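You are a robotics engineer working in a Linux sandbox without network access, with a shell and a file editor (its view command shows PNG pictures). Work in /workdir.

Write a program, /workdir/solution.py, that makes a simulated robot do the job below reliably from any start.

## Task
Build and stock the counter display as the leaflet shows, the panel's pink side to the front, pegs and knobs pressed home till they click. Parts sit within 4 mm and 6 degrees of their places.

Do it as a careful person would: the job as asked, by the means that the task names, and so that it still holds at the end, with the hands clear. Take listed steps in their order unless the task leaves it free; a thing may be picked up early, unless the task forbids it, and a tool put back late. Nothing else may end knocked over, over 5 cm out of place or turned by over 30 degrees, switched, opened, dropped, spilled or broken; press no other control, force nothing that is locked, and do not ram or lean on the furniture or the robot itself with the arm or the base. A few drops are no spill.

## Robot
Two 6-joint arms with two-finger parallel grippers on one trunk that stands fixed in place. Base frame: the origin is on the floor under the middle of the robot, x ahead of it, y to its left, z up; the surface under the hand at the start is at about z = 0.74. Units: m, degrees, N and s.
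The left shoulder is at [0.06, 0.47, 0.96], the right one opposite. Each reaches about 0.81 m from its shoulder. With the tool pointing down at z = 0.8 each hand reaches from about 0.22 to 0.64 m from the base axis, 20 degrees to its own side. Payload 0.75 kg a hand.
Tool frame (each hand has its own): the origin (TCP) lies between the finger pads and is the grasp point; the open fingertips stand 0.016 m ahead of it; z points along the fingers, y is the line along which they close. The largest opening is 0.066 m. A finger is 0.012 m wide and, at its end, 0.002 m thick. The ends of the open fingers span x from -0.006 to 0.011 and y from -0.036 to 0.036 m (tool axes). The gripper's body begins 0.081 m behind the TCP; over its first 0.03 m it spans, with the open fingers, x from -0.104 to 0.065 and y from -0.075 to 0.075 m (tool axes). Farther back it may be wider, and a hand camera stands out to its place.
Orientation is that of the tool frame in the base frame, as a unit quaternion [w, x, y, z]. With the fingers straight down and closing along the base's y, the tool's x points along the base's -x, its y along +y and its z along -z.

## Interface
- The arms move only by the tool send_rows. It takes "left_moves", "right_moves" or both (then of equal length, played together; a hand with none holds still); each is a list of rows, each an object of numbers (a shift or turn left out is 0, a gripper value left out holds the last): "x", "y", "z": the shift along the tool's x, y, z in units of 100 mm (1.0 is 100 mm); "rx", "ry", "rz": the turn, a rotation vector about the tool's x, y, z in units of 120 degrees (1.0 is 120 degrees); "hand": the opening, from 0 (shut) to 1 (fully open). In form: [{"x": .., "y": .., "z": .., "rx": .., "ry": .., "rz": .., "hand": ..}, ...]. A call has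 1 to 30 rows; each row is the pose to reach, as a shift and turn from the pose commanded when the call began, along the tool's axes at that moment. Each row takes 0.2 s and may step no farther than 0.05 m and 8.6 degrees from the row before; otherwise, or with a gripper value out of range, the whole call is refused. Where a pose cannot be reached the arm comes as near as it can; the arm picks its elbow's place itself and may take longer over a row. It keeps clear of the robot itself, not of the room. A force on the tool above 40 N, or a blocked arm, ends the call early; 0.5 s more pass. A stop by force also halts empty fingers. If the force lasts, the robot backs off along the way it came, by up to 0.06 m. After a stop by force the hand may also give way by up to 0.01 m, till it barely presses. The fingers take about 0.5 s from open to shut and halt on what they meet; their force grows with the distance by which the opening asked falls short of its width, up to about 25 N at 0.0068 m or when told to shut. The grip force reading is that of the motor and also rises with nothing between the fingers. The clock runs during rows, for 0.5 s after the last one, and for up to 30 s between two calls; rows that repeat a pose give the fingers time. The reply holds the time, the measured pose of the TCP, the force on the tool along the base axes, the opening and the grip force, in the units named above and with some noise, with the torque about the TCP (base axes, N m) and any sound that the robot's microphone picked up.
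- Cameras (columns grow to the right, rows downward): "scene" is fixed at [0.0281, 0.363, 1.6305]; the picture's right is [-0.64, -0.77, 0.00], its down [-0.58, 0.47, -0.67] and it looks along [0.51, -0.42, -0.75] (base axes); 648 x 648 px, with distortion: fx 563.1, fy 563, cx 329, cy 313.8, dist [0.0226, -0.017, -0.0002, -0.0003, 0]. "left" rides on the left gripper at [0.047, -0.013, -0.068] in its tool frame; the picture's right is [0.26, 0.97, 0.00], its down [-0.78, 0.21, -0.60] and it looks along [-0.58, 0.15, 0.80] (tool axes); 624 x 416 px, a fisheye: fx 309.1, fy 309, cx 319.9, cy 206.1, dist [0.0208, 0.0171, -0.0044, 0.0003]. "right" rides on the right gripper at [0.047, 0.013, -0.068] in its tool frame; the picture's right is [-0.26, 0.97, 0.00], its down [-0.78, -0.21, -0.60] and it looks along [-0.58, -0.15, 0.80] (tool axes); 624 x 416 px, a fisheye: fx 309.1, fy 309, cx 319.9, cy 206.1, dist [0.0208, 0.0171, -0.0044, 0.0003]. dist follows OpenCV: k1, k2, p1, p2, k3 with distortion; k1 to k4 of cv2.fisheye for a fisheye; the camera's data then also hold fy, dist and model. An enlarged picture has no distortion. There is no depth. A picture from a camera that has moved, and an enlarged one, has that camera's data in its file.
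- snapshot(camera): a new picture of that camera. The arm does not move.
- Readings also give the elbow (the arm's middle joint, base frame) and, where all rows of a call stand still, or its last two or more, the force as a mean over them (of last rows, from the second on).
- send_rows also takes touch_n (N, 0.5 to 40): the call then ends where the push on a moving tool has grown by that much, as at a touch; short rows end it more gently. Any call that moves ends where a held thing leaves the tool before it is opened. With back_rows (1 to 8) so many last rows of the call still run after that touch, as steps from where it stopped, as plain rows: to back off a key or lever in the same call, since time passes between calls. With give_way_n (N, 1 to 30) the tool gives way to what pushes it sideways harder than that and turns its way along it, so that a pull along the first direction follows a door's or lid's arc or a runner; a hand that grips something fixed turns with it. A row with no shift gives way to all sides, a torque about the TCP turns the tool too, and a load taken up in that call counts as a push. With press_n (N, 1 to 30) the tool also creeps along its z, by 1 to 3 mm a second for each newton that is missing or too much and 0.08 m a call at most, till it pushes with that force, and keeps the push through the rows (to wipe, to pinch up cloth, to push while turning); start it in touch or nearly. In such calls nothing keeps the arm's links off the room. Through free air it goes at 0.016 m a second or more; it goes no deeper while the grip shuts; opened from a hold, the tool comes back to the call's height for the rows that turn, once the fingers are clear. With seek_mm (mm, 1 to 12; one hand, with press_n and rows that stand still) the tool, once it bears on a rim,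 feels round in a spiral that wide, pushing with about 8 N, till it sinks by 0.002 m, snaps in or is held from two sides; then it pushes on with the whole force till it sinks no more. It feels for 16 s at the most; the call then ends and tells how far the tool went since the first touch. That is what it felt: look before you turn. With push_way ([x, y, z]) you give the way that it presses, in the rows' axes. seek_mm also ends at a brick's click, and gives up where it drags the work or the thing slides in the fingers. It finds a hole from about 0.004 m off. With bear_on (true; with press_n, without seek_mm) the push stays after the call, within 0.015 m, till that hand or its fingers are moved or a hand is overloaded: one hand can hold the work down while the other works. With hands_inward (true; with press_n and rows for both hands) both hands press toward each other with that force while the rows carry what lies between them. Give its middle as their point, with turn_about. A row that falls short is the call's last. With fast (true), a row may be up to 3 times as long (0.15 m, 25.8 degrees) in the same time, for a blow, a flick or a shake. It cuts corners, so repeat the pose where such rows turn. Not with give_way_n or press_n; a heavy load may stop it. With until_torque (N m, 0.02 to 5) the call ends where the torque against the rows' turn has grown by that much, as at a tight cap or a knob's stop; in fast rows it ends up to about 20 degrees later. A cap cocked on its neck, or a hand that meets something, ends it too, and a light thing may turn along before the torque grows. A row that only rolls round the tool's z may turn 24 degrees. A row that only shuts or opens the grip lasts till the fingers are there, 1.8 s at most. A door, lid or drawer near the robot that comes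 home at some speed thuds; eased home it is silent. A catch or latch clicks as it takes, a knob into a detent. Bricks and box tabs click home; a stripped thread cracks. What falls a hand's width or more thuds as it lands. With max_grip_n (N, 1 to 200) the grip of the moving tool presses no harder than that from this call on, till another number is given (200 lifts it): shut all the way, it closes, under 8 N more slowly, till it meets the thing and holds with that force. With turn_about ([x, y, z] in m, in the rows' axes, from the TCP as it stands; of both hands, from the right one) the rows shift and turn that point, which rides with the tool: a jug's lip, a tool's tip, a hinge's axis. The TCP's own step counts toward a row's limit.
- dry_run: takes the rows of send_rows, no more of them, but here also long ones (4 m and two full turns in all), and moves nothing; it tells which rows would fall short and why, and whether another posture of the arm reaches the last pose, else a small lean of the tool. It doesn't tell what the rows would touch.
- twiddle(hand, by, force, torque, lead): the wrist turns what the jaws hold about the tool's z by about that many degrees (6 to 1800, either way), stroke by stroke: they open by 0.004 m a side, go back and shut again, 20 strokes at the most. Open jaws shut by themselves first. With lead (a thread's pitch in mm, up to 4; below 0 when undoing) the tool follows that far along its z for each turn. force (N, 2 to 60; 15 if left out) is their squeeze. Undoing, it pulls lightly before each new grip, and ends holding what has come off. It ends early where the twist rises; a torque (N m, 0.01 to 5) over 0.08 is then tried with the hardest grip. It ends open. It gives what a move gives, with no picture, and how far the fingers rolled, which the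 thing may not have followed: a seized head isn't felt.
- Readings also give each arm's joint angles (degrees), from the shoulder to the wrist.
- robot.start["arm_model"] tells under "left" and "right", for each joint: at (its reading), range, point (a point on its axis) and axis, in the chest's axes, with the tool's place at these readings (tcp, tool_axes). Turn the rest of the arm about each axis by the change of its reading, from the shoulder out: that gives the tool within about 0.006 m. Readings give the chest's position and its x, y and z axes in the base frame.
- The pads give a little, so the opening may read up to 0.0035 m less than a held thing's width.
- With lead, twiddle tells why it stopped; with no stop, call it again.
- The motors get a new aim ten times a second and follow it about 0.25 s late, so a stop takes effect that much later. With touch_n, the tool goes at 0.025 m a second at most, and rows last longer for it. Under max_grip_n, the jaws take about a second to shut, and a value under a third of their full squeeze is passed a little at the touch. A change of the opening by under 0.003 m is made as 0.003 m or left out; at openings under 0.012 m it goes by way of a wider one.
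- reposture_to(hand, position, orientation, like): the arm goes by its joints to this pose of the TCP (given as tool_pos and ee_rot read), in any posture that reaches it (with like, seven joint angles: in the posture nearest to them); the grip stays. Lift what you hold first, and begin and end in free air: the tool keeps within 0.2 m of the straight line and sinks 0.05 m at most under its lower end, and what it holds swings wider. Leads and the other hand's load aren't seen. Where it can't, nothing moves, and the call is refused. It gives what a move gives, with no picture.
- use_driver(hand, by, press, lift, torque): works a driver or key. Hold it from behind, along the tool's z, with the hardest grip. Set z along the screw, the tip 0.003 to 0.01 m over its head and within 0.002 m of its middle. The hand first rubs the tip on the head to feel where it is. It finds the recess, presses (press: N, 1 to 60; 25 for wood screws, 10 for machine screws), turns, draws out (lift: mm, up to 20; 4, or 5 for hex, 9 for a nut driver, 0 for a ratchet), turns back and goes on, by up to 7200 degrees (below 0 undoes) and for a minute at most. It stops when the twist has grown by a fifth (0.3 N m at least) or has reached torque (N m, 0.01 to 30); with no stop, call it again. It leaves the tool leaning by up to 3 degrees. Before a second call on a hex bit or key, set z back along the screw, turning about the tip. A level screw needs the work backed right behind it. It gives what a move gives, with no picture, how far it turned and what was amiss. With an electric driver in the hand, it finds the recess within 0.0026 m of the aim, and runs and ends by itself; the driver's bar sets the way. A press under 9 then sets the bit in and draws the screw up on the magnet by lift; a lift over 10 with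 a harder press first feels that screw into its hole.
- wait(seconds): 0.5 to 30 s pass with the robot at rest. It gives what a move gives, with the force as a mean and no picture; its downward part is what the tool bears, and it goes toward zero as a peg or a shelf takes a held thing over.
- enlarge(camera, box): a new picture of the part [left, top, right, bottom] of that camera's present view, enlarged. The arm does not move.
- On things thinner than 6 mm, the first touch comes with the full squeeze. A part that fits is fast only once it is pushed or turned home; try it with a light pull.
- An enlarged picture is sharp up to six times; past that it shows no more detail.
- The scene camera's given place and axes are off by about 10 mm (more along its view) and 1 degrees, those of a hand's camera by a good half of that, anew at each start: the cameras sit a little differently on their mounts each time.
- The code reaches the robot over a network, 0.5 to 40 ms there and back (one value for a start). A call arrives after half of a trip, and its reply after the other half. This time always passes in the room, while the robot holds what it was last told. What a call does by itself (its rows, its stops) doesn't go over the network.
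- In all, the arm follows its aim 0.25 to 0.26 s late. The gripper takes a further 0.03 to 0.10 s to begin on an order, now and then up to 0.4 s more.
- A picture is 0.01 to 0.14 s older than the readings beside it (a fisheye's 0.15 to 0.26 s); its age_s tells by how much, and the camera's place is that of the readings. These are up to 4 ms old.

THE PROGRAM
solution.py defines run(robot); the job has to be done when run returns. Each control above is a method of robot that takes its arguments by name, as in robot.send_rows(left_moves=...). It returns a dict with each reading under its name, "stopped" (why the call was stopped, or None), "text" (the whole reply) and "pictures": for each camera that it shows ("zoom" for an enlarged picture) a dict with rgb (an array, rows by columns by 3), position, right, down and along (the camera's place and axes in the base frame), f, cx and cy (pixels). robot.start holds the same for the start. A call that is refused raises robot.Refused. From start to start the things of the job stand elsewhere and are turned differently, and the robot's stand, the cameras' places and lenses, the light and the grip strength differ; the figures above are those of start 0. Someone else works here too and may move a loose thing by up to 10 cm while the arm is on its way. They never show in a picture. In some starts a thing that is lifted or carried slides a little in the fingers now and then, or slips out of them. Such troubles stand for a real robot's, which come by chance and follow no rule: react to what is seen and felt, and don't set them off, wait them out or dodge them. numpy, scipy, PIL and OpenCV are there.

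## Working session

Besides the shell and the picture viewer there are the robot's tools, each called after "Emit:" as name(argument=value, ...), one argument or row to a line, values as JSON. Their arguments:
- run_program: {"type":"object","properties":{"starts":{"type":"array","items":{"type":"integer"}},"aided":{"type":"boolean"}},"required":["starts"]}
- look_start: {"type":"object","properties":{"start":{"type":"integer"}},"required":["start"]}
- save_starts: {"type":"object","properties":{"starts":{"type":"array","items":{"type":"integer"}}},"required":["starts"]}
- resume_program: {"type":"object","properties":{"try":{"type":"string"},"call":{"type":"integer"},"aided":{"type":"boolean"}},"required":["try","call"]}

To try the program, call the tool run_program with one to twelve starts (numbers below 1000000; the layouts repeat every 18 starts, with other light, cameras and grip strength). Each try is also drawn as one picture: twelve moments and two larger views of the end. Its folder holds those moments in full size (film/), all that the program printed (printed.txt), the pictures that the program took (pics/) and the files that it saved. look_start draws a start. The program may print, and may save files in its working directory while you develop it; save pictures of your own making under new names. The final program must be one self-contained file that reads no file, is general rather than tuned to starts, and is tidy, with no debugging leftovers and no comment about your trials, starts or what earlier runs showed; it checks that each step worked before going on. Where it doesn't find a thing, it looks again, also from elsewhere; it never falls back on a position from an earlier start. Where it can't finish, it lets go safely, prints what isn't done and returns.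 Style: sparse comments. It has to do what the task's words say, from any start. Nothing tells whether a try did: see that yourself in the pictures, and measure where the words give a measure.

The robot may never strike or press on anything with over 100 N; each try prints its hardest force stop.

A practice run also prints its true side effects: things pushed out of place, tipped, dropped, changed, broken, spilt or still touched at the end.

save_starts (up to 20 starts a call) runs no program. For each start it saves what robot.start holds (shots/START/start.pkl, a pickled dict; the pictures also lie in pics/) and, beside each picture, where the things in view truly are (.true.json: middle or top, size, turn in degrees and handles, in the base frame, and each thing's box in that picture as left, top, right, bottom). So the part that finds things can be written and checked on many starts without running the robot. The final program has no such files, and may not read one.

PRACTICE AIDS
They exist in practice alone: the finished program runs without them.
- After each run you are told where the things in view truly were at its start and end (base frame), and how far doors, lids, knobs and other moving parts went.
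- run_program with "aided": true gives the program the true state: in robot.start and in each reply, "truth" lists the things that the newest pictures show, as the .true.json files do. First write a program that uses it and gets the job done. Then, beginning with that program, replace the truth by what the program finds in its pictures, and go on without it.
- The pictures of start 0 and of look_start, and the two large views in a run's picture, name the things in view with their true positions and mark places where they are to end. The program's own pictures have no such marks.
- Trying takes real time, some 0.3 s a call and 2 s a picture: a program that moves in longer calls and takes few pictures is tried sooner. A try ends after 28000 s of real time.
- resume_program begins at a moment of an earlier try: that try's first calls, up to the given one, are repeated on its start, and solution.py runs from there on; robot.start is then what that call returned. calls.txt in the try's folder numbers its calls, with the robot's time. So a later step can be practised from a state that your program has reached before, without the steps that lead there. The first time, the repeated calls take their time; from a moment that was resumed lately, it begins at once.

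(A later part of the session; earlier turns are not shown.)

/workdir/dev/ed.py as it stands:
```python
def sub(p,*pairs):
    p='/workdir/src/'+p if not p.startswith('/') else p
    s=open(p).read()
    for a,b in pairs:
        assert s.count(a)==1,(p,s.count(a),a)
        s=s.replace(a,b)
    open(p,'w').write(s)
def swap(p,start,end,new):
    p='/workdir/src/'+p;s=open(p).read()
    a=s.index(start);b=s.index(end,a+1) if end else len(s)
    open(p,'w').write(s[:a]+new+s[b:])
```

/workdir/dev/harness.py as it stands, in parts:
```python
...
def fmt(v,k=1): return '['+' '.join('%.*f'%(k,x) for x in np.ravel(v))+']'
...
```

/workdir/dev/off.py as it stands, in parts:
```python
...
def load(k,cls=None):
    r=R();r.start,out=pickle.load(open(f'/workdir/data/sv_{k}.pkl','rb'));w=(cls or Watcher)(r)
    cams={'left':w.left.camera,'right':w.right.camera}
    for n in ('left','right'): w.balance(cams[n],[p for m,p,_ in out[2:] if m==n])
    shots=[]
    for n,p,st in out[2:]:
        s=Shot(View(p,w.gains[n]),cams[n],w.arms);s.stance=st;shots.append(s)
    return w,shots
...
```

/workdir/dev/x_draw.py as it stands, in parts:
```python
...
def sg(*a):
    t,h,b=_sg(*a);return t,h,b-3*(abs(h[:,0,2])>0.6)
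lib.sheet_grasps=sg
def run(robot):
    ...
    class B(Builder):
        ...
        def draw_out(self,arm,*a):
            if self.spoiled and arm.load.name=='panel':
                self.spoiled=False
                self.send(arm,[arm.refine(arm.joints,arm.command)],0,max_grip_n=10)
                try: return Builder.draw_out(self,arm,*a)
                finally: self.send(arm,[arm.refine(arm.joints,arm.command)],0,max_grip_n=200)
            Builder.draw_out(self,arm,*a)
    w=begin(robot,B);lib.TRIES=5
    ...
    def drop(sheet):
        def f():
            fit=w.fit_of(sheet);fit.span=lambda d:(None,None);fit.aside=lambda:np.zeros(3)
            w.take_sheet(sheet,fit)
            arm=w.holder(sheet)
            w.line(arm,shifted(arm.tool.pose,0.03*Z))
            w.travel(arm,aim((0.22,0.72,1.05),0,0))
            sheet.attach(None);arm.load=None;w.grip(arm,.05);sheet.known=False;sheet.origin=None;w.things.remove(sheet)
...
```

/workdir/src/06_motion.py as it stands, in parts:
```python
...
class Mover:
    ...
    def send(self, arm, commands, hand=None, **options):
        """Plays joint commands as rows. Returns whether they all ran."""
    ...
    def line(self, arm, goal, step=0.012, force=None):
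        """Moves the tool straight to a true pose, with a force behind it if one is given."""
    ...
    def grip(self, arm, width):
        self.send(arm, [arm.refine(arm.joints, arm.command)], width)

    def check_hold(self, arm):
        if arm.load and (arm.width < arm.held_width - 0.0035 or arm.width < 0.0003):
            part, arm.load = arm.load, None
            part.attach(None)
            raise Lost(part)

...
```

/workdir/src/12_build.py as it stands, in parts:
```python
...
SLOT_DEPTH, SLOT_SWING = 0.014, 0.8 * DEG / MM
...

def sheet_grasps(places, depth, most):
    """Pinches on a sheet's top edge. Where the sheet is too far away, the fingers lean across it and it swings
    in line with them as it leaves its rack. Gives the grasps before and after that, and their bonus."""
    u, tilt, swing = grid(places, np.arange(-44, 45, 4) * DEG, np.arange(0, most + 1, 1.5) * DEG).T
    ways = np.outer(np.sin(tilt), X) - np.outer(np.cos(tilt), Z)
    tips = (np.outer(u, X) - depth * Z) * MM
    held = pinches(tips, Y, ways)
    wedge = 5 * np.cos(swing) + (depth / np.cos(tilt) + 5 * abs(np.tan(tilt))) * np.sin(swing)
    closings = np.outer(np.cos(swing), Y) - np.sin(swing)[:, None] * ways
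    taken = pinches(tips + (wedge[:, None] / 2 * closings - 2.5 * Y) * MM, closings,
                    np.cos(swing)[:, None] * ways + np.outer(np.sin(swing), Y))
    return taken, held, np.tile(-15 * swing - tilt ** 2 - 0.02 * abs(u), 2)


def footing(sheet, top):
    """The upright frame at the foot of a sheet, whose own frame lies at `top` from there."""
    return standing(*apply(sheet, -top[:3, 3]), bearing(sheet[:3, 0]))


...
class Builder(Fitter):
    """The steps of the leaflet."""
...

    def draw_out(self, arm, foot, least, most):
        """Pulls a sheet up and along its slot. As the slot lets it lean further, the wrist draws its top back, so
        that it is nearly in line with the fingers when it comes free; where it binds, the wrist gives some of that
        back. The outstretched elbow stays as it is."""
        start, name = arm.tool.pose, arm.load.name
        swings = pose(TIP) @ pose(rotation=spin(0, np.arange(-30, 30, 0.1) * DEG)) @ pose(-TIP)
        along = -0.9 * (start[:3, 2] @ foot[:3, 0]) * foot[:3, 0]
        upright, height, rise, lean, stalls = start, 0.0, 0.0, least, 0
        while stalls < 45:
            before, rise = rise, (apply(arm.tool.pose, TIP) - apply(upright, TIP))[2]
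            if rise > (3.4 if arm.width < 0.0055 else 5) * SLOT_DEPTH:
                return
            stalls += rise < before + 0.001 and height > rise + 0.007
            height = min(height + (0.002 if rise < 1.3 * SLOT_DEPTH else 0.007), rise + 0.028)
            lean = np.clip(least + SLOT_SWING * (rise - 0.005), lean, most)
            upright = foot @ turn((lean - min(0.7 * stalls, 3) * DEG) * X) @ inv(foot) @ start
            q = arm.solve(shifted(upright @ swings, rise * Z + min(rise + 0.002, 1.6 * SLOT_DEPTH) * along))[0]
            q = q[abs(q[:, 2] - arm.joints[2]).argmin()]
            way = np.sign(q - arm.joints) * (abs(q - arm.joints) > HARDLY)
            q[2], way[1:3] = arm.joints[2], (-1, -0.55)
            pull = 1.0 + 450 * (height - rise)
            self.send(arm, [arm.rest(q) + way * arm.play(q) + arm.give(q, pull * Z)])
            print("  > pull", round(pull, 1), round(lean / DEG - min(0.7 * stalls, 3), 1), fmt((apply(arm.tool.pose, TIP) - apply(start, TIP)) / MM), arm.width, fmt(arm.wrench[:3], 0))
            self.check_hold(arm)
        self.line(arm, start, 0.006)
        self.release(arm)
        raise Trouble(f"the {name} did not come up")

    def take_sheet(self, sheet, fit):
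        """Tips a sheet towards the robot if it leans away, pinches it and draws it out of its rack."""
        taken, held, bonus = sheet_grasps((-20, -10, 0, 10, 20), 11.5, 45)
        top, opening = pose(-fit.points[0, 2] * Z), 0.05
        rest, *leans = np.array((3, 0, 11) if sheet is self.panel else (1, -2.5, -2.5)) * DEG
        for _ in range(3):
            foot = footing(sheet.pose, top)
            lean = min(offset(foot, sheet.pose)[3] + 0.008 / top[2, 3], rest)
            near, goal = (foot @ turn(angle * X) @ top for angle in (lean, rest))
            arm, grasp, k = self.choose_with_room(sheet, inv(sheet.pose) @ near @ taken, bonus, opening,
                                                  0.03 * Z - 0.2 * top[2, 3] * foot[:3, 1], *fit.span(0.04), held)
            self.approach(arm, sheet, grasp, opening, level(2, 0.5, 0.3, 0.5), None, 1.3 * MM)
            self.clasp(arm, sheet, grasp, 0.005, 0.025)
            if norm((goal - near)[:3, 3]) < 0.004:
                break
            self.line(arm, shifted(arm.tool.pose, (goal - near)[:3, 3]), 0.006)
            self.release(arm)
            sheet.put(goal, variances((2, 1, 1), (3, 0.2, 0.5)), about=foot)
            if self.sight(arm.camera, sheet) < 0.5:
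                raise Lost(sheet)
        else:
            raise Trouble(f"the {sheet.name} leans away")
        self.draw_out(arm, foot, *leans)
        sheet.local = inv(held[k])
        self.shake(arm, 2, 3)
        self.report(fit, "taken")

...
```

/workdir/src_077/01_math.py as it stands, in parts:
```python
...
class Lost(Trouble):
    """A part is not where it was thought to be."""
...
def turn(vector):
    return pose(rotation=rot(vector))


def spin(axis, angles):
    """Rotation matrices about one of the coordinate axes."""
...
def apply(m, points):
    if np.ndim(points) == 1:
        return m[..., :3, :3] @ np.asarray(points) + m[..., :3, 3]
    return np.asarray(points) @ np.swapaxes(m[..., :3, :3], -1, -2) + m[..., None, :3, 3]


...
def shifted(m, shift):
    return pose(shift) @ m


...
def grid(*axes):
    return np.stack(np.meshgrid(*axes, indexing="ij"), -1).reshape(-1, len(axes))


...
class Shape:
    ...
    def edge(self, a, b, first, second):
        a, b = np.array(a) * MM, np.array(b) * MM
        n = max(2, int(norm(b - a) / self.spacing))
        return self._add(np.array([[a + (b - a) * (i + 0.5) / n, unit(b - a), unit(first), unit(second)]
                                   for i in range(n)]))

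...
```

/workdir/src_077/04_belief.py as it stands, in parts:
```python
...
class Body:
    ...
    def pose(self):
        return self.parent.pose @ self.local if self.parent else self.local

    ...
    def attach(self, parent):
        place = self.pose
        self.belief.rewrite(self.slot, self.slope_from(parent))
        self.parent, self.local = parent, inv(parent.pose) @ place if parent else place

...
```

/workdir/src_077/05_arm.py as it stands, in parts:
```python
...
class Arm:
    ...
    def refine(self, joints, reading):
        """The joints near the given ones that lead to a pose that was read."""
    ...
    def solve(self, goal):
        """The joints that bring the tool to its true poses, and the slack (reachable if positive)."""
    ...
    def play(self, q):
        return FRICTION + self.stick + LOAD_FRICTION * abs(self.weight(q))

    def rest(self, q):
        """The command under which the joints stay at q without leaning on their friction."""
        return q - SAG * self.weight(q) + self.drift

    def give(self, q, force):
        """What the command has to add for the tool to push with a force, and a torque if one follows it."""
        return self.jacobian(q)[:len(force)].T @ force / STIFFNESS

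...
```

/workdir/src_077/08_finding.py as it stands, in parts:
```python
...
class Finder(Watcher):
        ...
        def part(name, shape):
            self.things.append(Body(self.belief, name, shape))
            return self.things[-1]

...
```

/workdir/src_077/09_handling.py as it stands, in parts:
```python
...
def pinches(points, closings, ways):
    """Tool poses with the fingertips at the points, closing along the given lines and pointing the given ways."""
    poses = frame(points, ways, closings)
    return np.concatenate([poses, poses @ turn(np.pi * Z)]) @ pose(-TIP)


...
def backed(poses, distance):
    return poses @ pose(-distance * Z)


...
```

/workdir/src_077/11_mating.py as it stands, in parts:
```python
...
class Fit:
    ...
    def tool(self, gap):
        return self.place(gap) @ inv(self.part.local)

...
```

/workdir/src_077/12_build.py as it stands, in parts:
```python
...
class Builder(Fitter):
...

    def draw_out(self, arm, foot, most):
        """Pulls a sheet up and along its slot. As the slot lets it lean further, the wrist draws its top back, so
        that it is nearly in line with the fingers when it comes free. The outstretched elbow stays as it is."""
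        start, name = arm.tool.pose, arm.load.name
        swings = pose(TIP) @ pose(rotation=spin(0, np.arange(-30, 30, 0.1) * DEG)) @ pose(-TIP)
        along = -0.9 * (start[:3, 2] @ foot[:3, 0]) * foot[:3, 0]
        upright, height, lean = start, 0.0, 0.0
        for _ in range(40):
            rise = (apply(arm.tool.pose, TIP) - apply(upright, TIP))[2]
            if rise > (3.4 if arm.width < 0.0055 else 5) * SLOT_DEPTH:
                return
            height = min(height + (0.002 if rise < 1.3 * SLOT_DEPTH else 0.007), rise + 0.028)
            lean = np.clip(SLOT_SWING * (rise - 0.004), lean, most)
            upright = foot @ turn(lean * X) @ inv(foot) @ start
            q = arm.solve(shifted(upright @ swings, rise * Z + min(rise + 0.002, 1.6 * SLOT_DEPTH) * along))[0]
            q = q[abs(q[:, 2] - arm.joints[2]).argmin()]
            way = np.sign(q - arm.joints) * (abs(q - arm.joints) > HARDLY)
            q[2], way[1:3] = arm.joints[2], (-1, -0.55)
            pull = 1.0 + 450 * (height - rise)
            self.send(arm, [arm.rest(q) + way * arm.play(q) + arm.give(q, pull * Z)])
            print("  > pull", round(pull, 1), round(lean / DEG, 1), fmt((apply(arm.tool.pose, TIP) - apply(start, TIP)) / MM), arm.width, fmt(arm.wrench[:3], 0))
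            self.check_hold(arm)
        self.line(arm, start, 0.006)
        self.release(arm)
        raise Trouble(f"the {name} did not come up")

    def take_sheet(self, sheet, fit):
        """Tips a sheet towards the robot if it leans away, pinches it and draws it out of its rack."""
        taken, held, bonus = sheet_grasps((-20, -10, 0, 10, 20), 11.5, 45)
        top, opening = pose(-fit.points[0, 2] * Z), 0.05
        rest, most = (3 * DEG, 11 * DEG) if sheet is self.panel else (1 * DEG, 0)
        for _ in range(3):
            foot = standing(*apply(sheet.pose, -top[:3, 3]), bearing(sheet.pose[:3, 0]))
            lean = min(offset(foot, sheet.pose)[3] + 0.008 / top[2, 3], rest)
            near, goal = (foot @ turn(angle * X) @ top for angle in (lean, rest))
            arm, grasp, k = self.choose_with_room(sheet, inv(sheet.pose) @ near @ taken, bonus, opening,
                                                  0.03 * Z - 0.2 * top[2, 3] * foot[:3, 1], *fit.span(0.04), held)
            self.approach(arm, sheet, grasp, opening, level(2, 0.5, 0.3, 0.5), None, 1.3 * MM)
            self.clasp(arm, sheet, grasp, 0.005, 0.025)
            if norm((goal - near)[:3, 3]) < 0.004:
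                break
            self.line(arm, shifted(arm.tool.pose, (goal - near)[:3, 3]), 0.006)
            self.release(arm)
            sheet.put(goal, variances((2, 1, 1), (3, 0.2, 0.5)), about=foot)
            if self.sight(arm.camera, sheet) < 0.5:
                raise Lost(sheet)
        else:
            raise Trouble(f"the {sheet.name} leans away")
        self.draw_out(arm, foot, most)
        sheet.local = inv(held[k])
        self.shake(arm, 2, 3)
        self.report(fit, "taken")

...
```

View /workdir/v/a.png

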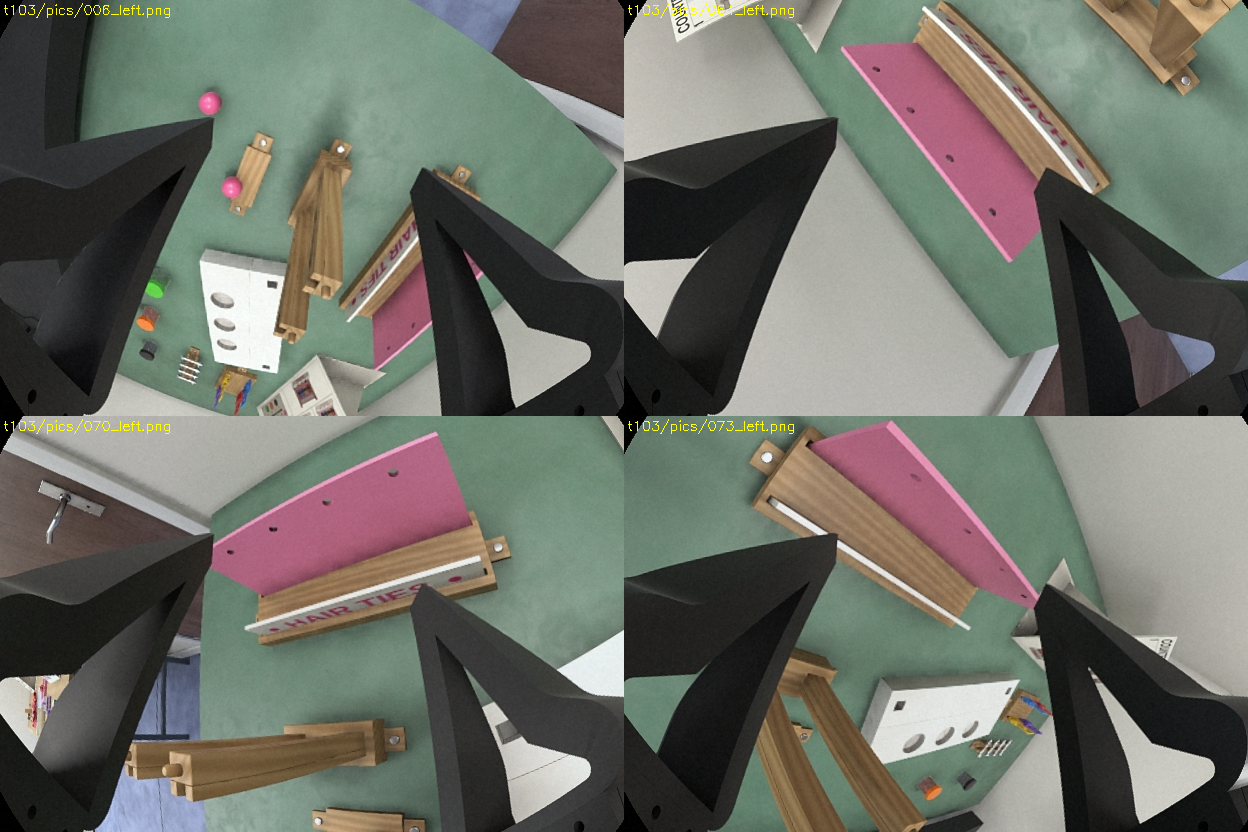

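View /workdir/v/b.png

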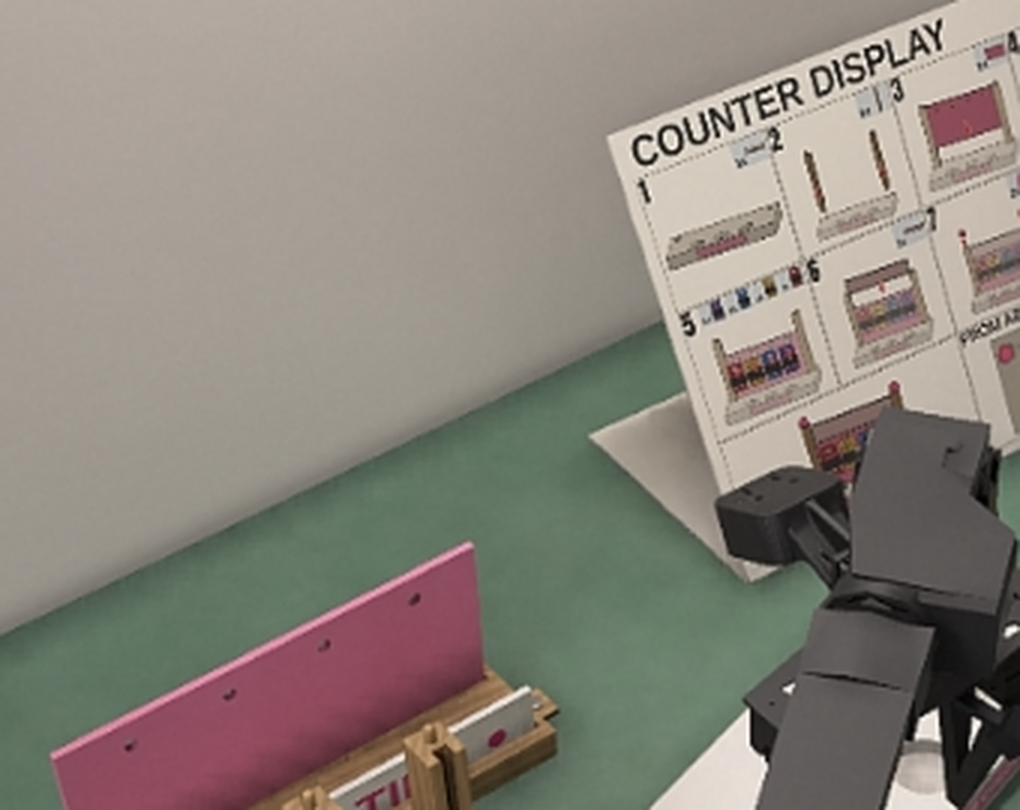

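```bash
cd /workdir; grep -h -B4 "fingers missed the panel" runs/080_start10[34]/log.txt | cut -c1-200 | head -40; sed -n 60,121p src/02_parts.py
```

```text
  > at panel [-0.1 0.3 -0.1][0.0 0.0 0.1] [14 63 33 28 43 104]
#71 send_rows {'left_moves': 1} [0.7527, 0.2335, 0.8899] F[23.3, -5.7, 3.0] w0.0 g24.9 stops so far: 1, the hardest at 40 N stopped in row 1 (left hand): the held thing left the tool; the commanded po
#72 send_rows {'left_moves': 1} [0.7529, 0.2339, 0.8894] F[-8.6, 1.81, -0.32] w0.0496 g0.1 stops so far: 1, the hardest at 40 N
#73 send_rows {'left_moves': 8} [0.7257, 0.255, 0.9145] F[28.2, -6.0, -2.6] w0.0496 g0.1 stops so far: 1, the hardest at 40 N
the fingers missed the panel
--
  > at panel [-0.1 -1.0 -0.6][-0.1 -0.0 0.1] [14 63 32 28 44 104]
#80 send_rows {'left_moves': 1} [0.7524, 0.2335, 0.8898] F[22.6, -5.1, 3.7] w0.0 g19.5 stops so far: 1, the hardest at 40 N
#81 send_rows {'left_moves': 1} [0.7529, 0.2347, 0.8935] F[1.95, -0.62, 0.92] w0.05 g0.0 stops so far: 1, the hardest at 40 N
#82 send_rows {'left_moves': 8} [0.7271, 0.2562, 0.9246] F[27.6, -6.4, -1.9] w0.05 g0.1 stops so far: 1, the hardest at 40 N
the fingers missed the panel
--
  > at panel [-0.3 -0.8 -0.5][0.2 -0.2 0.1] [14 63 33 28 43 104]
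#88 send_rows {'left_moves': 1} [0.7533, 0.2338, 0.8896] F[23.5, -4.3, 3.4] w0.0 g23.2 stops so far: 1, the hardest at 40 N stopped in row 1 (left hand): the held thing left the tool; the commanded po
#89 send_rows {'left_moves': 1} [0.7535, 0.2345, 0.8906] F[-10.12, 2.32, 0.09] w0.0496 g0.0 stops so far: 1, the hardest at 40 N
#90 send_rows {'left_moves': 8} [0.7258, 0.2547, 0.9149] F[27.9, -6.8, -2.6] w0.0496 g0.0 stops so far: 1, the hardest at 40 N
the fingers missed the panel
--
  > at panel [-0.7 -0.1 -0.2][0.0 -0.1 -0.1] [14 63 33 28 43 104]
#97 send_rows {'left_moves': 1} [0.7526, 0.2344, 0.8883] F[23.0, -4.8, 2.4] w0.0 g26.0 stops so far: 1, the hardest at 40 N stopped in row 1 (left hand): the held thing left the tool; the commanded po
#98 send_rows {'left_moves': 1} [0.7583, 0.2434, 0.9003] F[9.28, 0.77, 4.18] w0.0496 g0.1 stops so far: 1, the hardest at 40 N
#99 send_rows {'left_moves': 8} [0.7301, 0.264, 0.9248] F[27.4, -5.2, -3.0] w0.0503 g0.0 stops so far: 1, the hardest at 40 N
the fingers missed the panel
--
  > at panel [-0.8 0.2 0.1][0.0 0.0 0.1] [16 63 35 22 41 102]
#81 send_rows {'left_moves': 1} [0.7462, 0.2213, 0.8773] F[17.9, -3.6, 4.0] w0.0 g20.8
#82 send_rows {'left_moves': 1} [0.7447, 0.2205, 0.8757] F[13.07, -2.96, 3.15] w0.05 g0.0
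#83 send_rows {'left_moves': 8} [0.717, 0.2398, 0.9067] F[29.2, -6.8, -1.8] w0.05 g0.0
the fingers missed the panel
--
  > at panel [-0.6 0.5 0.8][0.0 -0.1 0.0] [16 63 34 22 41 103]
#89 send_rows {'left_moves': 1} [0.7463, 0.2184, 0.8775] F[-11.2, 2.4, -0.9] w0.0 g25.7 stopped in row 1 (left hand): the held thing left the tool; the commanded pose is now the measured one
#90 send_rows {'left_moves': 1} [0.7463, 0.2183, 0.8778] F[-9.79, 2.44, -0.86] w0.05 g0.1
#91 send_rows {'left_moves': 8} [0.7175, 0.2381, 0.9022] F[28.8, -7.7, -2.6] w0.05 g0.0
the fingers missed the panel
--
  > at panel [0.8 0.4 0.6][-0.3 0.2 0.3] [16 64 33 22 42 102]
#109 send_rows {'left_moves': 1} [0.7462, 0.2171, 0.8768] F[-5.9, 1.0, 1.7] w0.0 g20.8
#110 send_rows {'left_moves': 1} [0.7454, 0.2161, 0.8761] F[-0.27, 0.7, 1.67] w0.05 g0.1
#111 send_rows {'left_moves': 8} [0.7175, 0.2361, 0.9078] F[25.9, -8.1, -3.0] w0.05 g0.1
    shape.box((-29, 29), (-5.3, 5.3), (CARD_HOLE - 72, CARD_HOLE - 42), edges=False).joined()
    return shape.hole((0, -1, 0), -Y, 7.5).hole((0, 1, 0), Y, 7.5)


def knob_shape():
    """The origin is its middle, and the hole opens towards -z."""
    profile = np.array([(11.1, 0), (14, 4), (13.4, 15.6), (8, 21.7), (0, 25)]) - (0, KNOB_FLAT)
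    return Shape("pink", 0.8, 0.22).lathe(*profile).hole((0, 0, 0.6 - KNOB_FLAT), -Z, 3.8)


def ball_shape():
    """Stands in for a knob while it isn't known which way up that lies."""
    angles = np.linspace(0, np.pi, 11)
    return Shape("pink", 1.5, 0.8).lathe(*(13.2 * np.column_stack([np.sin(angles), -np.cos(angles)])).round(3))


def tub_shape(colour):
    """The origin is the middle of the lid's top."""
    shape = Shape(colour, 1.0).lathe((21, -9), (21, 0), sharp=(0, 1))
    shape.solids.append(Solid([(z * Z + 20 * s) * MM for z in (-42, -9) for s in ring_of(Z, 12)]))
    return shape


def rack_shape(half_length, half_width, height):
    """A block that is screwed down by a tab at each end."""
    shape = Shape("wood").box((-half_length, half_length), (-half_width, half_width), (0, height), False)
    return shape.box((-half_length - 24, half_length + 24), (-11, 11), (0, 6), False)


def fingers_shape(width):
    """The fingers' outline as the hand's own camera sees it, in the tool frame."""
    shape = Shape("finger", 0.8)
    corners = np.array([(13.5, 12.0, -8), (8.7, 1.5, 16), (8.7, 0, 16), (-1.1, -0.15, 15.65), (-11.8, 2.8, -14)])
    front, back, inner, outer = (1, 0, 0.35), (-1, 0, 0.33), (0, -1, -0.08), (0, 1, 0.3)
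    for side in (-1, 1):
        flip = np.array([1, side, 1])
        line = (corners + Y * width / MM / 2) * flip
        for i, (first, second) in enumerate(((front, outer), (front, Z), (inner, Z), (inner, back))):
            shape.edge(line[i], line[i + 1], flip * first, flip * second)
    return shape


def finger_beads():
    """Spheres that fill one finger, whose tip's inner face lies at y = 0."""
    beads = []
    for z in (15, 12, 8.5, 4, -1.5, -8, -16, -26, -38, -50, -64):
        left = np.interp(z, (-64, -52, -14, 16), (-22, -29, -11.8, -1.1))
        right = np.interp(z, (-64, -52, -35, 16), (22, 33, 21, 8.7))
        inner, outer = 0.094 * (16 - z), np.interp(z, (-64, -40, -8, 16), (28, 24, 12, 1.5))
        radius = (outer - inner) / 2
        count = int((right - left) / max(1.6 * radius, 3.5)) + 1
        beads += [(x, inner + radius, z, radius) for x in np.linspace(left + radius, right - radius, count)]
    return np.array(beads) * MM


def palm_beads(side):
    """Spheres that fill the gripper's body, both cameras and the wrist."""
    beads = [(x, y, -84, 15) for x in (-8, 5) for y in np.linspace(-64, 64, 9)]
    beads += [(x, 0, -110, 27) for x in (-18, 0)] + [(-52, 0, -122, 17), (26, 0, -94, 14)]
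    beads += [(x, y, z, 15) for x, z in ((-72, -123), (-78, -108), (-93, -115), (-94, -105)) for y in (-10, 10)]
    beads += [(55, -15 * side, -77, 13), (38, -10 * side, -84, 9), (0, 0, -150, 40), (0, 0, -195, 36)]
    return np.array(beads) * MM
```

```bash
cd /workdir; grep -n "^def turn" -A8 src/01_math.py; grep -n "^def pose" -A10 src/01_math.py; grep -n "^def shifted" -A6 src/01_math.py
```

```text
68:def turn(vector):
69-    return pose(rotation=rot(vector))
70-
71-
72-def spin(axis, angles):
73-    """Rotation matrices about one of the coordinate axes."""
74-    i, j = (axis + 1) % 3, (axis + 2) % 3
75-    m = np.zeros(np.shape(angles) + (3, 3))
76-    m[..., axis, axis] = 1
62:def pose(position=(0, 0, 0), rotation=np.eye(3)):
63-    m = np.zeros(np.broadcast_shapes(np.shape(position)[:-1], np.shape(rotation)[:-2]) + (4, 4))
64-    m[..., :3, :3], m[..., :3, 3], m[..., 3, 3] = rotation, position, 1
65-    return m
66-
67-
68-def turn(vector):
69-    return pose(rotation=rot(vector))
70-
71-
72-def spin(axis, angles):
103:def shifted(m, shift):
104-    return pose(shift) @ m
105-
106-
107-def adjoint(m):
108-    """Carries a twist from the frame m to the frame in which m is given."""
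109-    r = m[:3, :3]
```

```bash
cd /workdir; cat > /tmp/e.py <<'EOF'
from ed import *
swap('12_build.py','def sheet_grasps(','def footing(','''def sheet_grasps(places, depth, most):
    """Pinches on a sheet's top edge. Where the sheet is too far away, the fingers are turned about that edge, and it
    swings in line with them as it leaves its rack. Gives the grasps before and after that, and their bonus."""
    u, tilt, swing = grid(places, np.arange(-44, 45, 4) * DEG, np.arange(0, most + 1, 1.5) * DEG).T
    held = pinches((np.outer(u, X) - depth * Z) * MM, Y, np.outer(np.sin(tilt), X) - np.outer(np.cos(tilt), Z))
    lowest = depth + 5 * abs(np.sin(tilt))
    pivots, wedge = pose((-2.5 * Y - np.outer(lowest, Z)) * MM), 5 * np.cos(swing) + lowest * np.sin(swing)
    swings = pivots @ pose(rotation=spin(0, swing)) @ inv(pivots) @ pose(np.outer(wedge / 2 - 2.5, MM * Y))
    return np.tile(swings, (2, 1, 1)) @ held, held, np.tile(-15 * swing - tilt ** 2 - 0.02 * abs(u), 2)


''')
swap('12_build.py','    def draw_out(','        self.line(arm, start, 0.006)','''    def draw_out(self, arm, foot, most):
        """Pulls a sheet up and along its slot. As the slot lets it lean further, the wrist draws its top back, so
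        that it is nearly in line with the fingers when it comes free. The outstretched elbow stays as it is."""
        start, name = arm.tool.pose, arm.load.name
        swings = pose(TIP) @ turn(np.outer(np.arange(-30, 30, 0.1) * DEG, foot[:3, 0] @ start[:3, :3])) @ pose(-TIP)
        along = -0.9 * (start[:3, 2] @ foot[:3, 0]) * foot[:3, 0]
        upright, height, rise, lean, stalls = start, 0.0, 0.0, 0.0, 0
        while stalls < 45:
            before, rise = rise, (apply(arm.tool.pose, TIP) - apply(upright, TIP))[2]
            if rise > (3.4 if arm.width < 0.0055 else 5) * SLOT_DEPTH:
                return
            if rise < before + 0.001 and height > rise + 0.008:
                lean, stalls = max(0, lean - DEG), stalls + 1
            else:
                lean = np.clip(SLOT_SWING * (rise - 0.004), lean, min(lean + 3.5 * DEG, most))
            height = min(height + (0.002 if rise < 1.3 * SLOT_DEPTH else 0.007), rise + 0.028)
            upright = foot @ turn(lean * X) @ inv(foot) @ start
            q = arm.solve(shifted(upright @ swings, rise * Z + min(rise + 0.002, SLOT_DEPTH) * along))[0]
            q = q[abs(q[:, 2] - arm.joints[2]).argmin()]
            way = np.sign(q - arm.joints) * (abs(q - arm.joints) > HARDLY)
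            q[2], way[1:3] = arm.joints[2], (-1, -0.55)
            pull = 1.0 + 450 * (height - rise)
            self.send(arm, [arm.rest(q) + way * arm.play(q) + arm.give(q, pull * Z)])
            print("  > pull", round(pull, 1), round(lean / DEG, 1), fmt((apply(arm.tool.pose, TIP) - apply(start, TIP)) / MM), arm.width, fmt(arm.wrench[:3], 0))
            self.check_hold(arm)
''')
sub('12_build.py',('''        rest, *leans = np.array((3, 0, 11) if sheet is self.panel else (1, -2.5, -2.5)) * DEG
''','''        rest, most = (3 * DEG, 11 * DEG) if sheet is self.panel else (1 * DEG, 0)
'''),('self.draw_out(arm, foot, *leans)','self.draw_out(arm, foot, most)'),('(-20, -10, 0, 10, 20), 11.5, 45)','(-20, -10, 0, 10, 20), 11.5, 51)'))
EOF
./py /tmp/e.py
cat > /tmp/t.py <<'EOF'
from lib import *
t,h,b=sheet_grasps((0,),11.5,51)
k=[i for i in range(len(t)) if abs(h[i,0,2]-np.sin(32*DEG))<.01 and abs(t[i,1,2]-np.cos(32*DEG)*np.sin(36*DEG))<.005]
for i in k: print(t[i],apply(t[i],TIP)/MM,h[i])
print(turn(np.outer([.1,.2],X)).shape, inv(pose(np.outer([1,2],X))).shape)
EOF
./py /tmp/t.py
sed -i 's/return t,h,b-3\*(abs(h\[:,0,2\])>0.6)/return t,h,b-3*(abs(h[:,0,2])>0.6)/' dev/x_draw.py; cp dev/x_draw.py solution.py
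```

```text
[[-0.848   0.      0.5299 -0.0053]
 [ 0.3115  0.809   0.4985 -0.0082]
 [-0.4287  0.5878 -0.6861  0.0042]
 [ 0.      0.      0.      1.    ]] [ 0.      0.9431 -8.3729] [[-0.848   0.      0.5299 -0.0053]
 [ 0.      1.      0.      0.    ]
 [-0.5299  0.     -0.848   0.004 ]
 [ 0.      0.      0.      1.    ]]
[[ 0.848   0.      0.5299 -0.0116]
 [-0.3115 -0.809   0.4985 -0.0059]
 [ 0.4287 -0.5878 -0.6861  0.001 ]
 [ 0.      0.      0.      1.    ]] [ 0.      0.9431 -8.3729] [[ 0.848   0.      0.5299 -0.0116]
 [ 0.     -1.      0.     -0.    ]
 [ 0.5299  0.     -0.848   0.0001]
 [ 0.      0.      0.      1.    ]]
(2, 4, 4) (2, 4, 4)
```

```bash
cd /workdir; cat > /tmp/e.py <<'EOF'
from ed import *
sub('/workdir/dev/x_draw.py',('''                self.send(arm,[arm.refine(arm.joints,arm.command)],0,max_grip_n=10)
                try: return Builder.draw_out(self,arm,*a)
                finally: self.send(arm,[arm.refine(arm.joints,arm.command)],0,max_grip_n=200)
''','''                part=arm.load;p0=part.pose;self.grip(arm,.03);arm.load=None;part.attach(None)
                q=arm.solve(shifted(arm.tool.pose@turn(np.array([0,0,0.])),0.012*X))[0]
                up=pose(apply(arm.tool.pose,TIP))@turn(-9*DEG*Y)@pose(-apply(arm.tool.pose,TIP))@arm.tool.pose
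                self.line(arm,shifted(up,np.array([.027,0,-.002])),.005)
                self.line(arm,backed(arm.tool.pose,.045))
                raise Lost(part)
'''),("fit.aside=lambda:np.zeros(3)","fit.aside=lambda:np.zeros(3);fit.engaged=lambda:False"),
("            w.line(arm,shifted(arm.tool.pose,0.03*Z))\n","            w.line(arm,shifted(arm.tool.pose,0.03*Z-0.02*X))\n"))
EOF
./py /tmp/e.py; cp dev/x_draw.py solution.py
```

```text
(no output)
```

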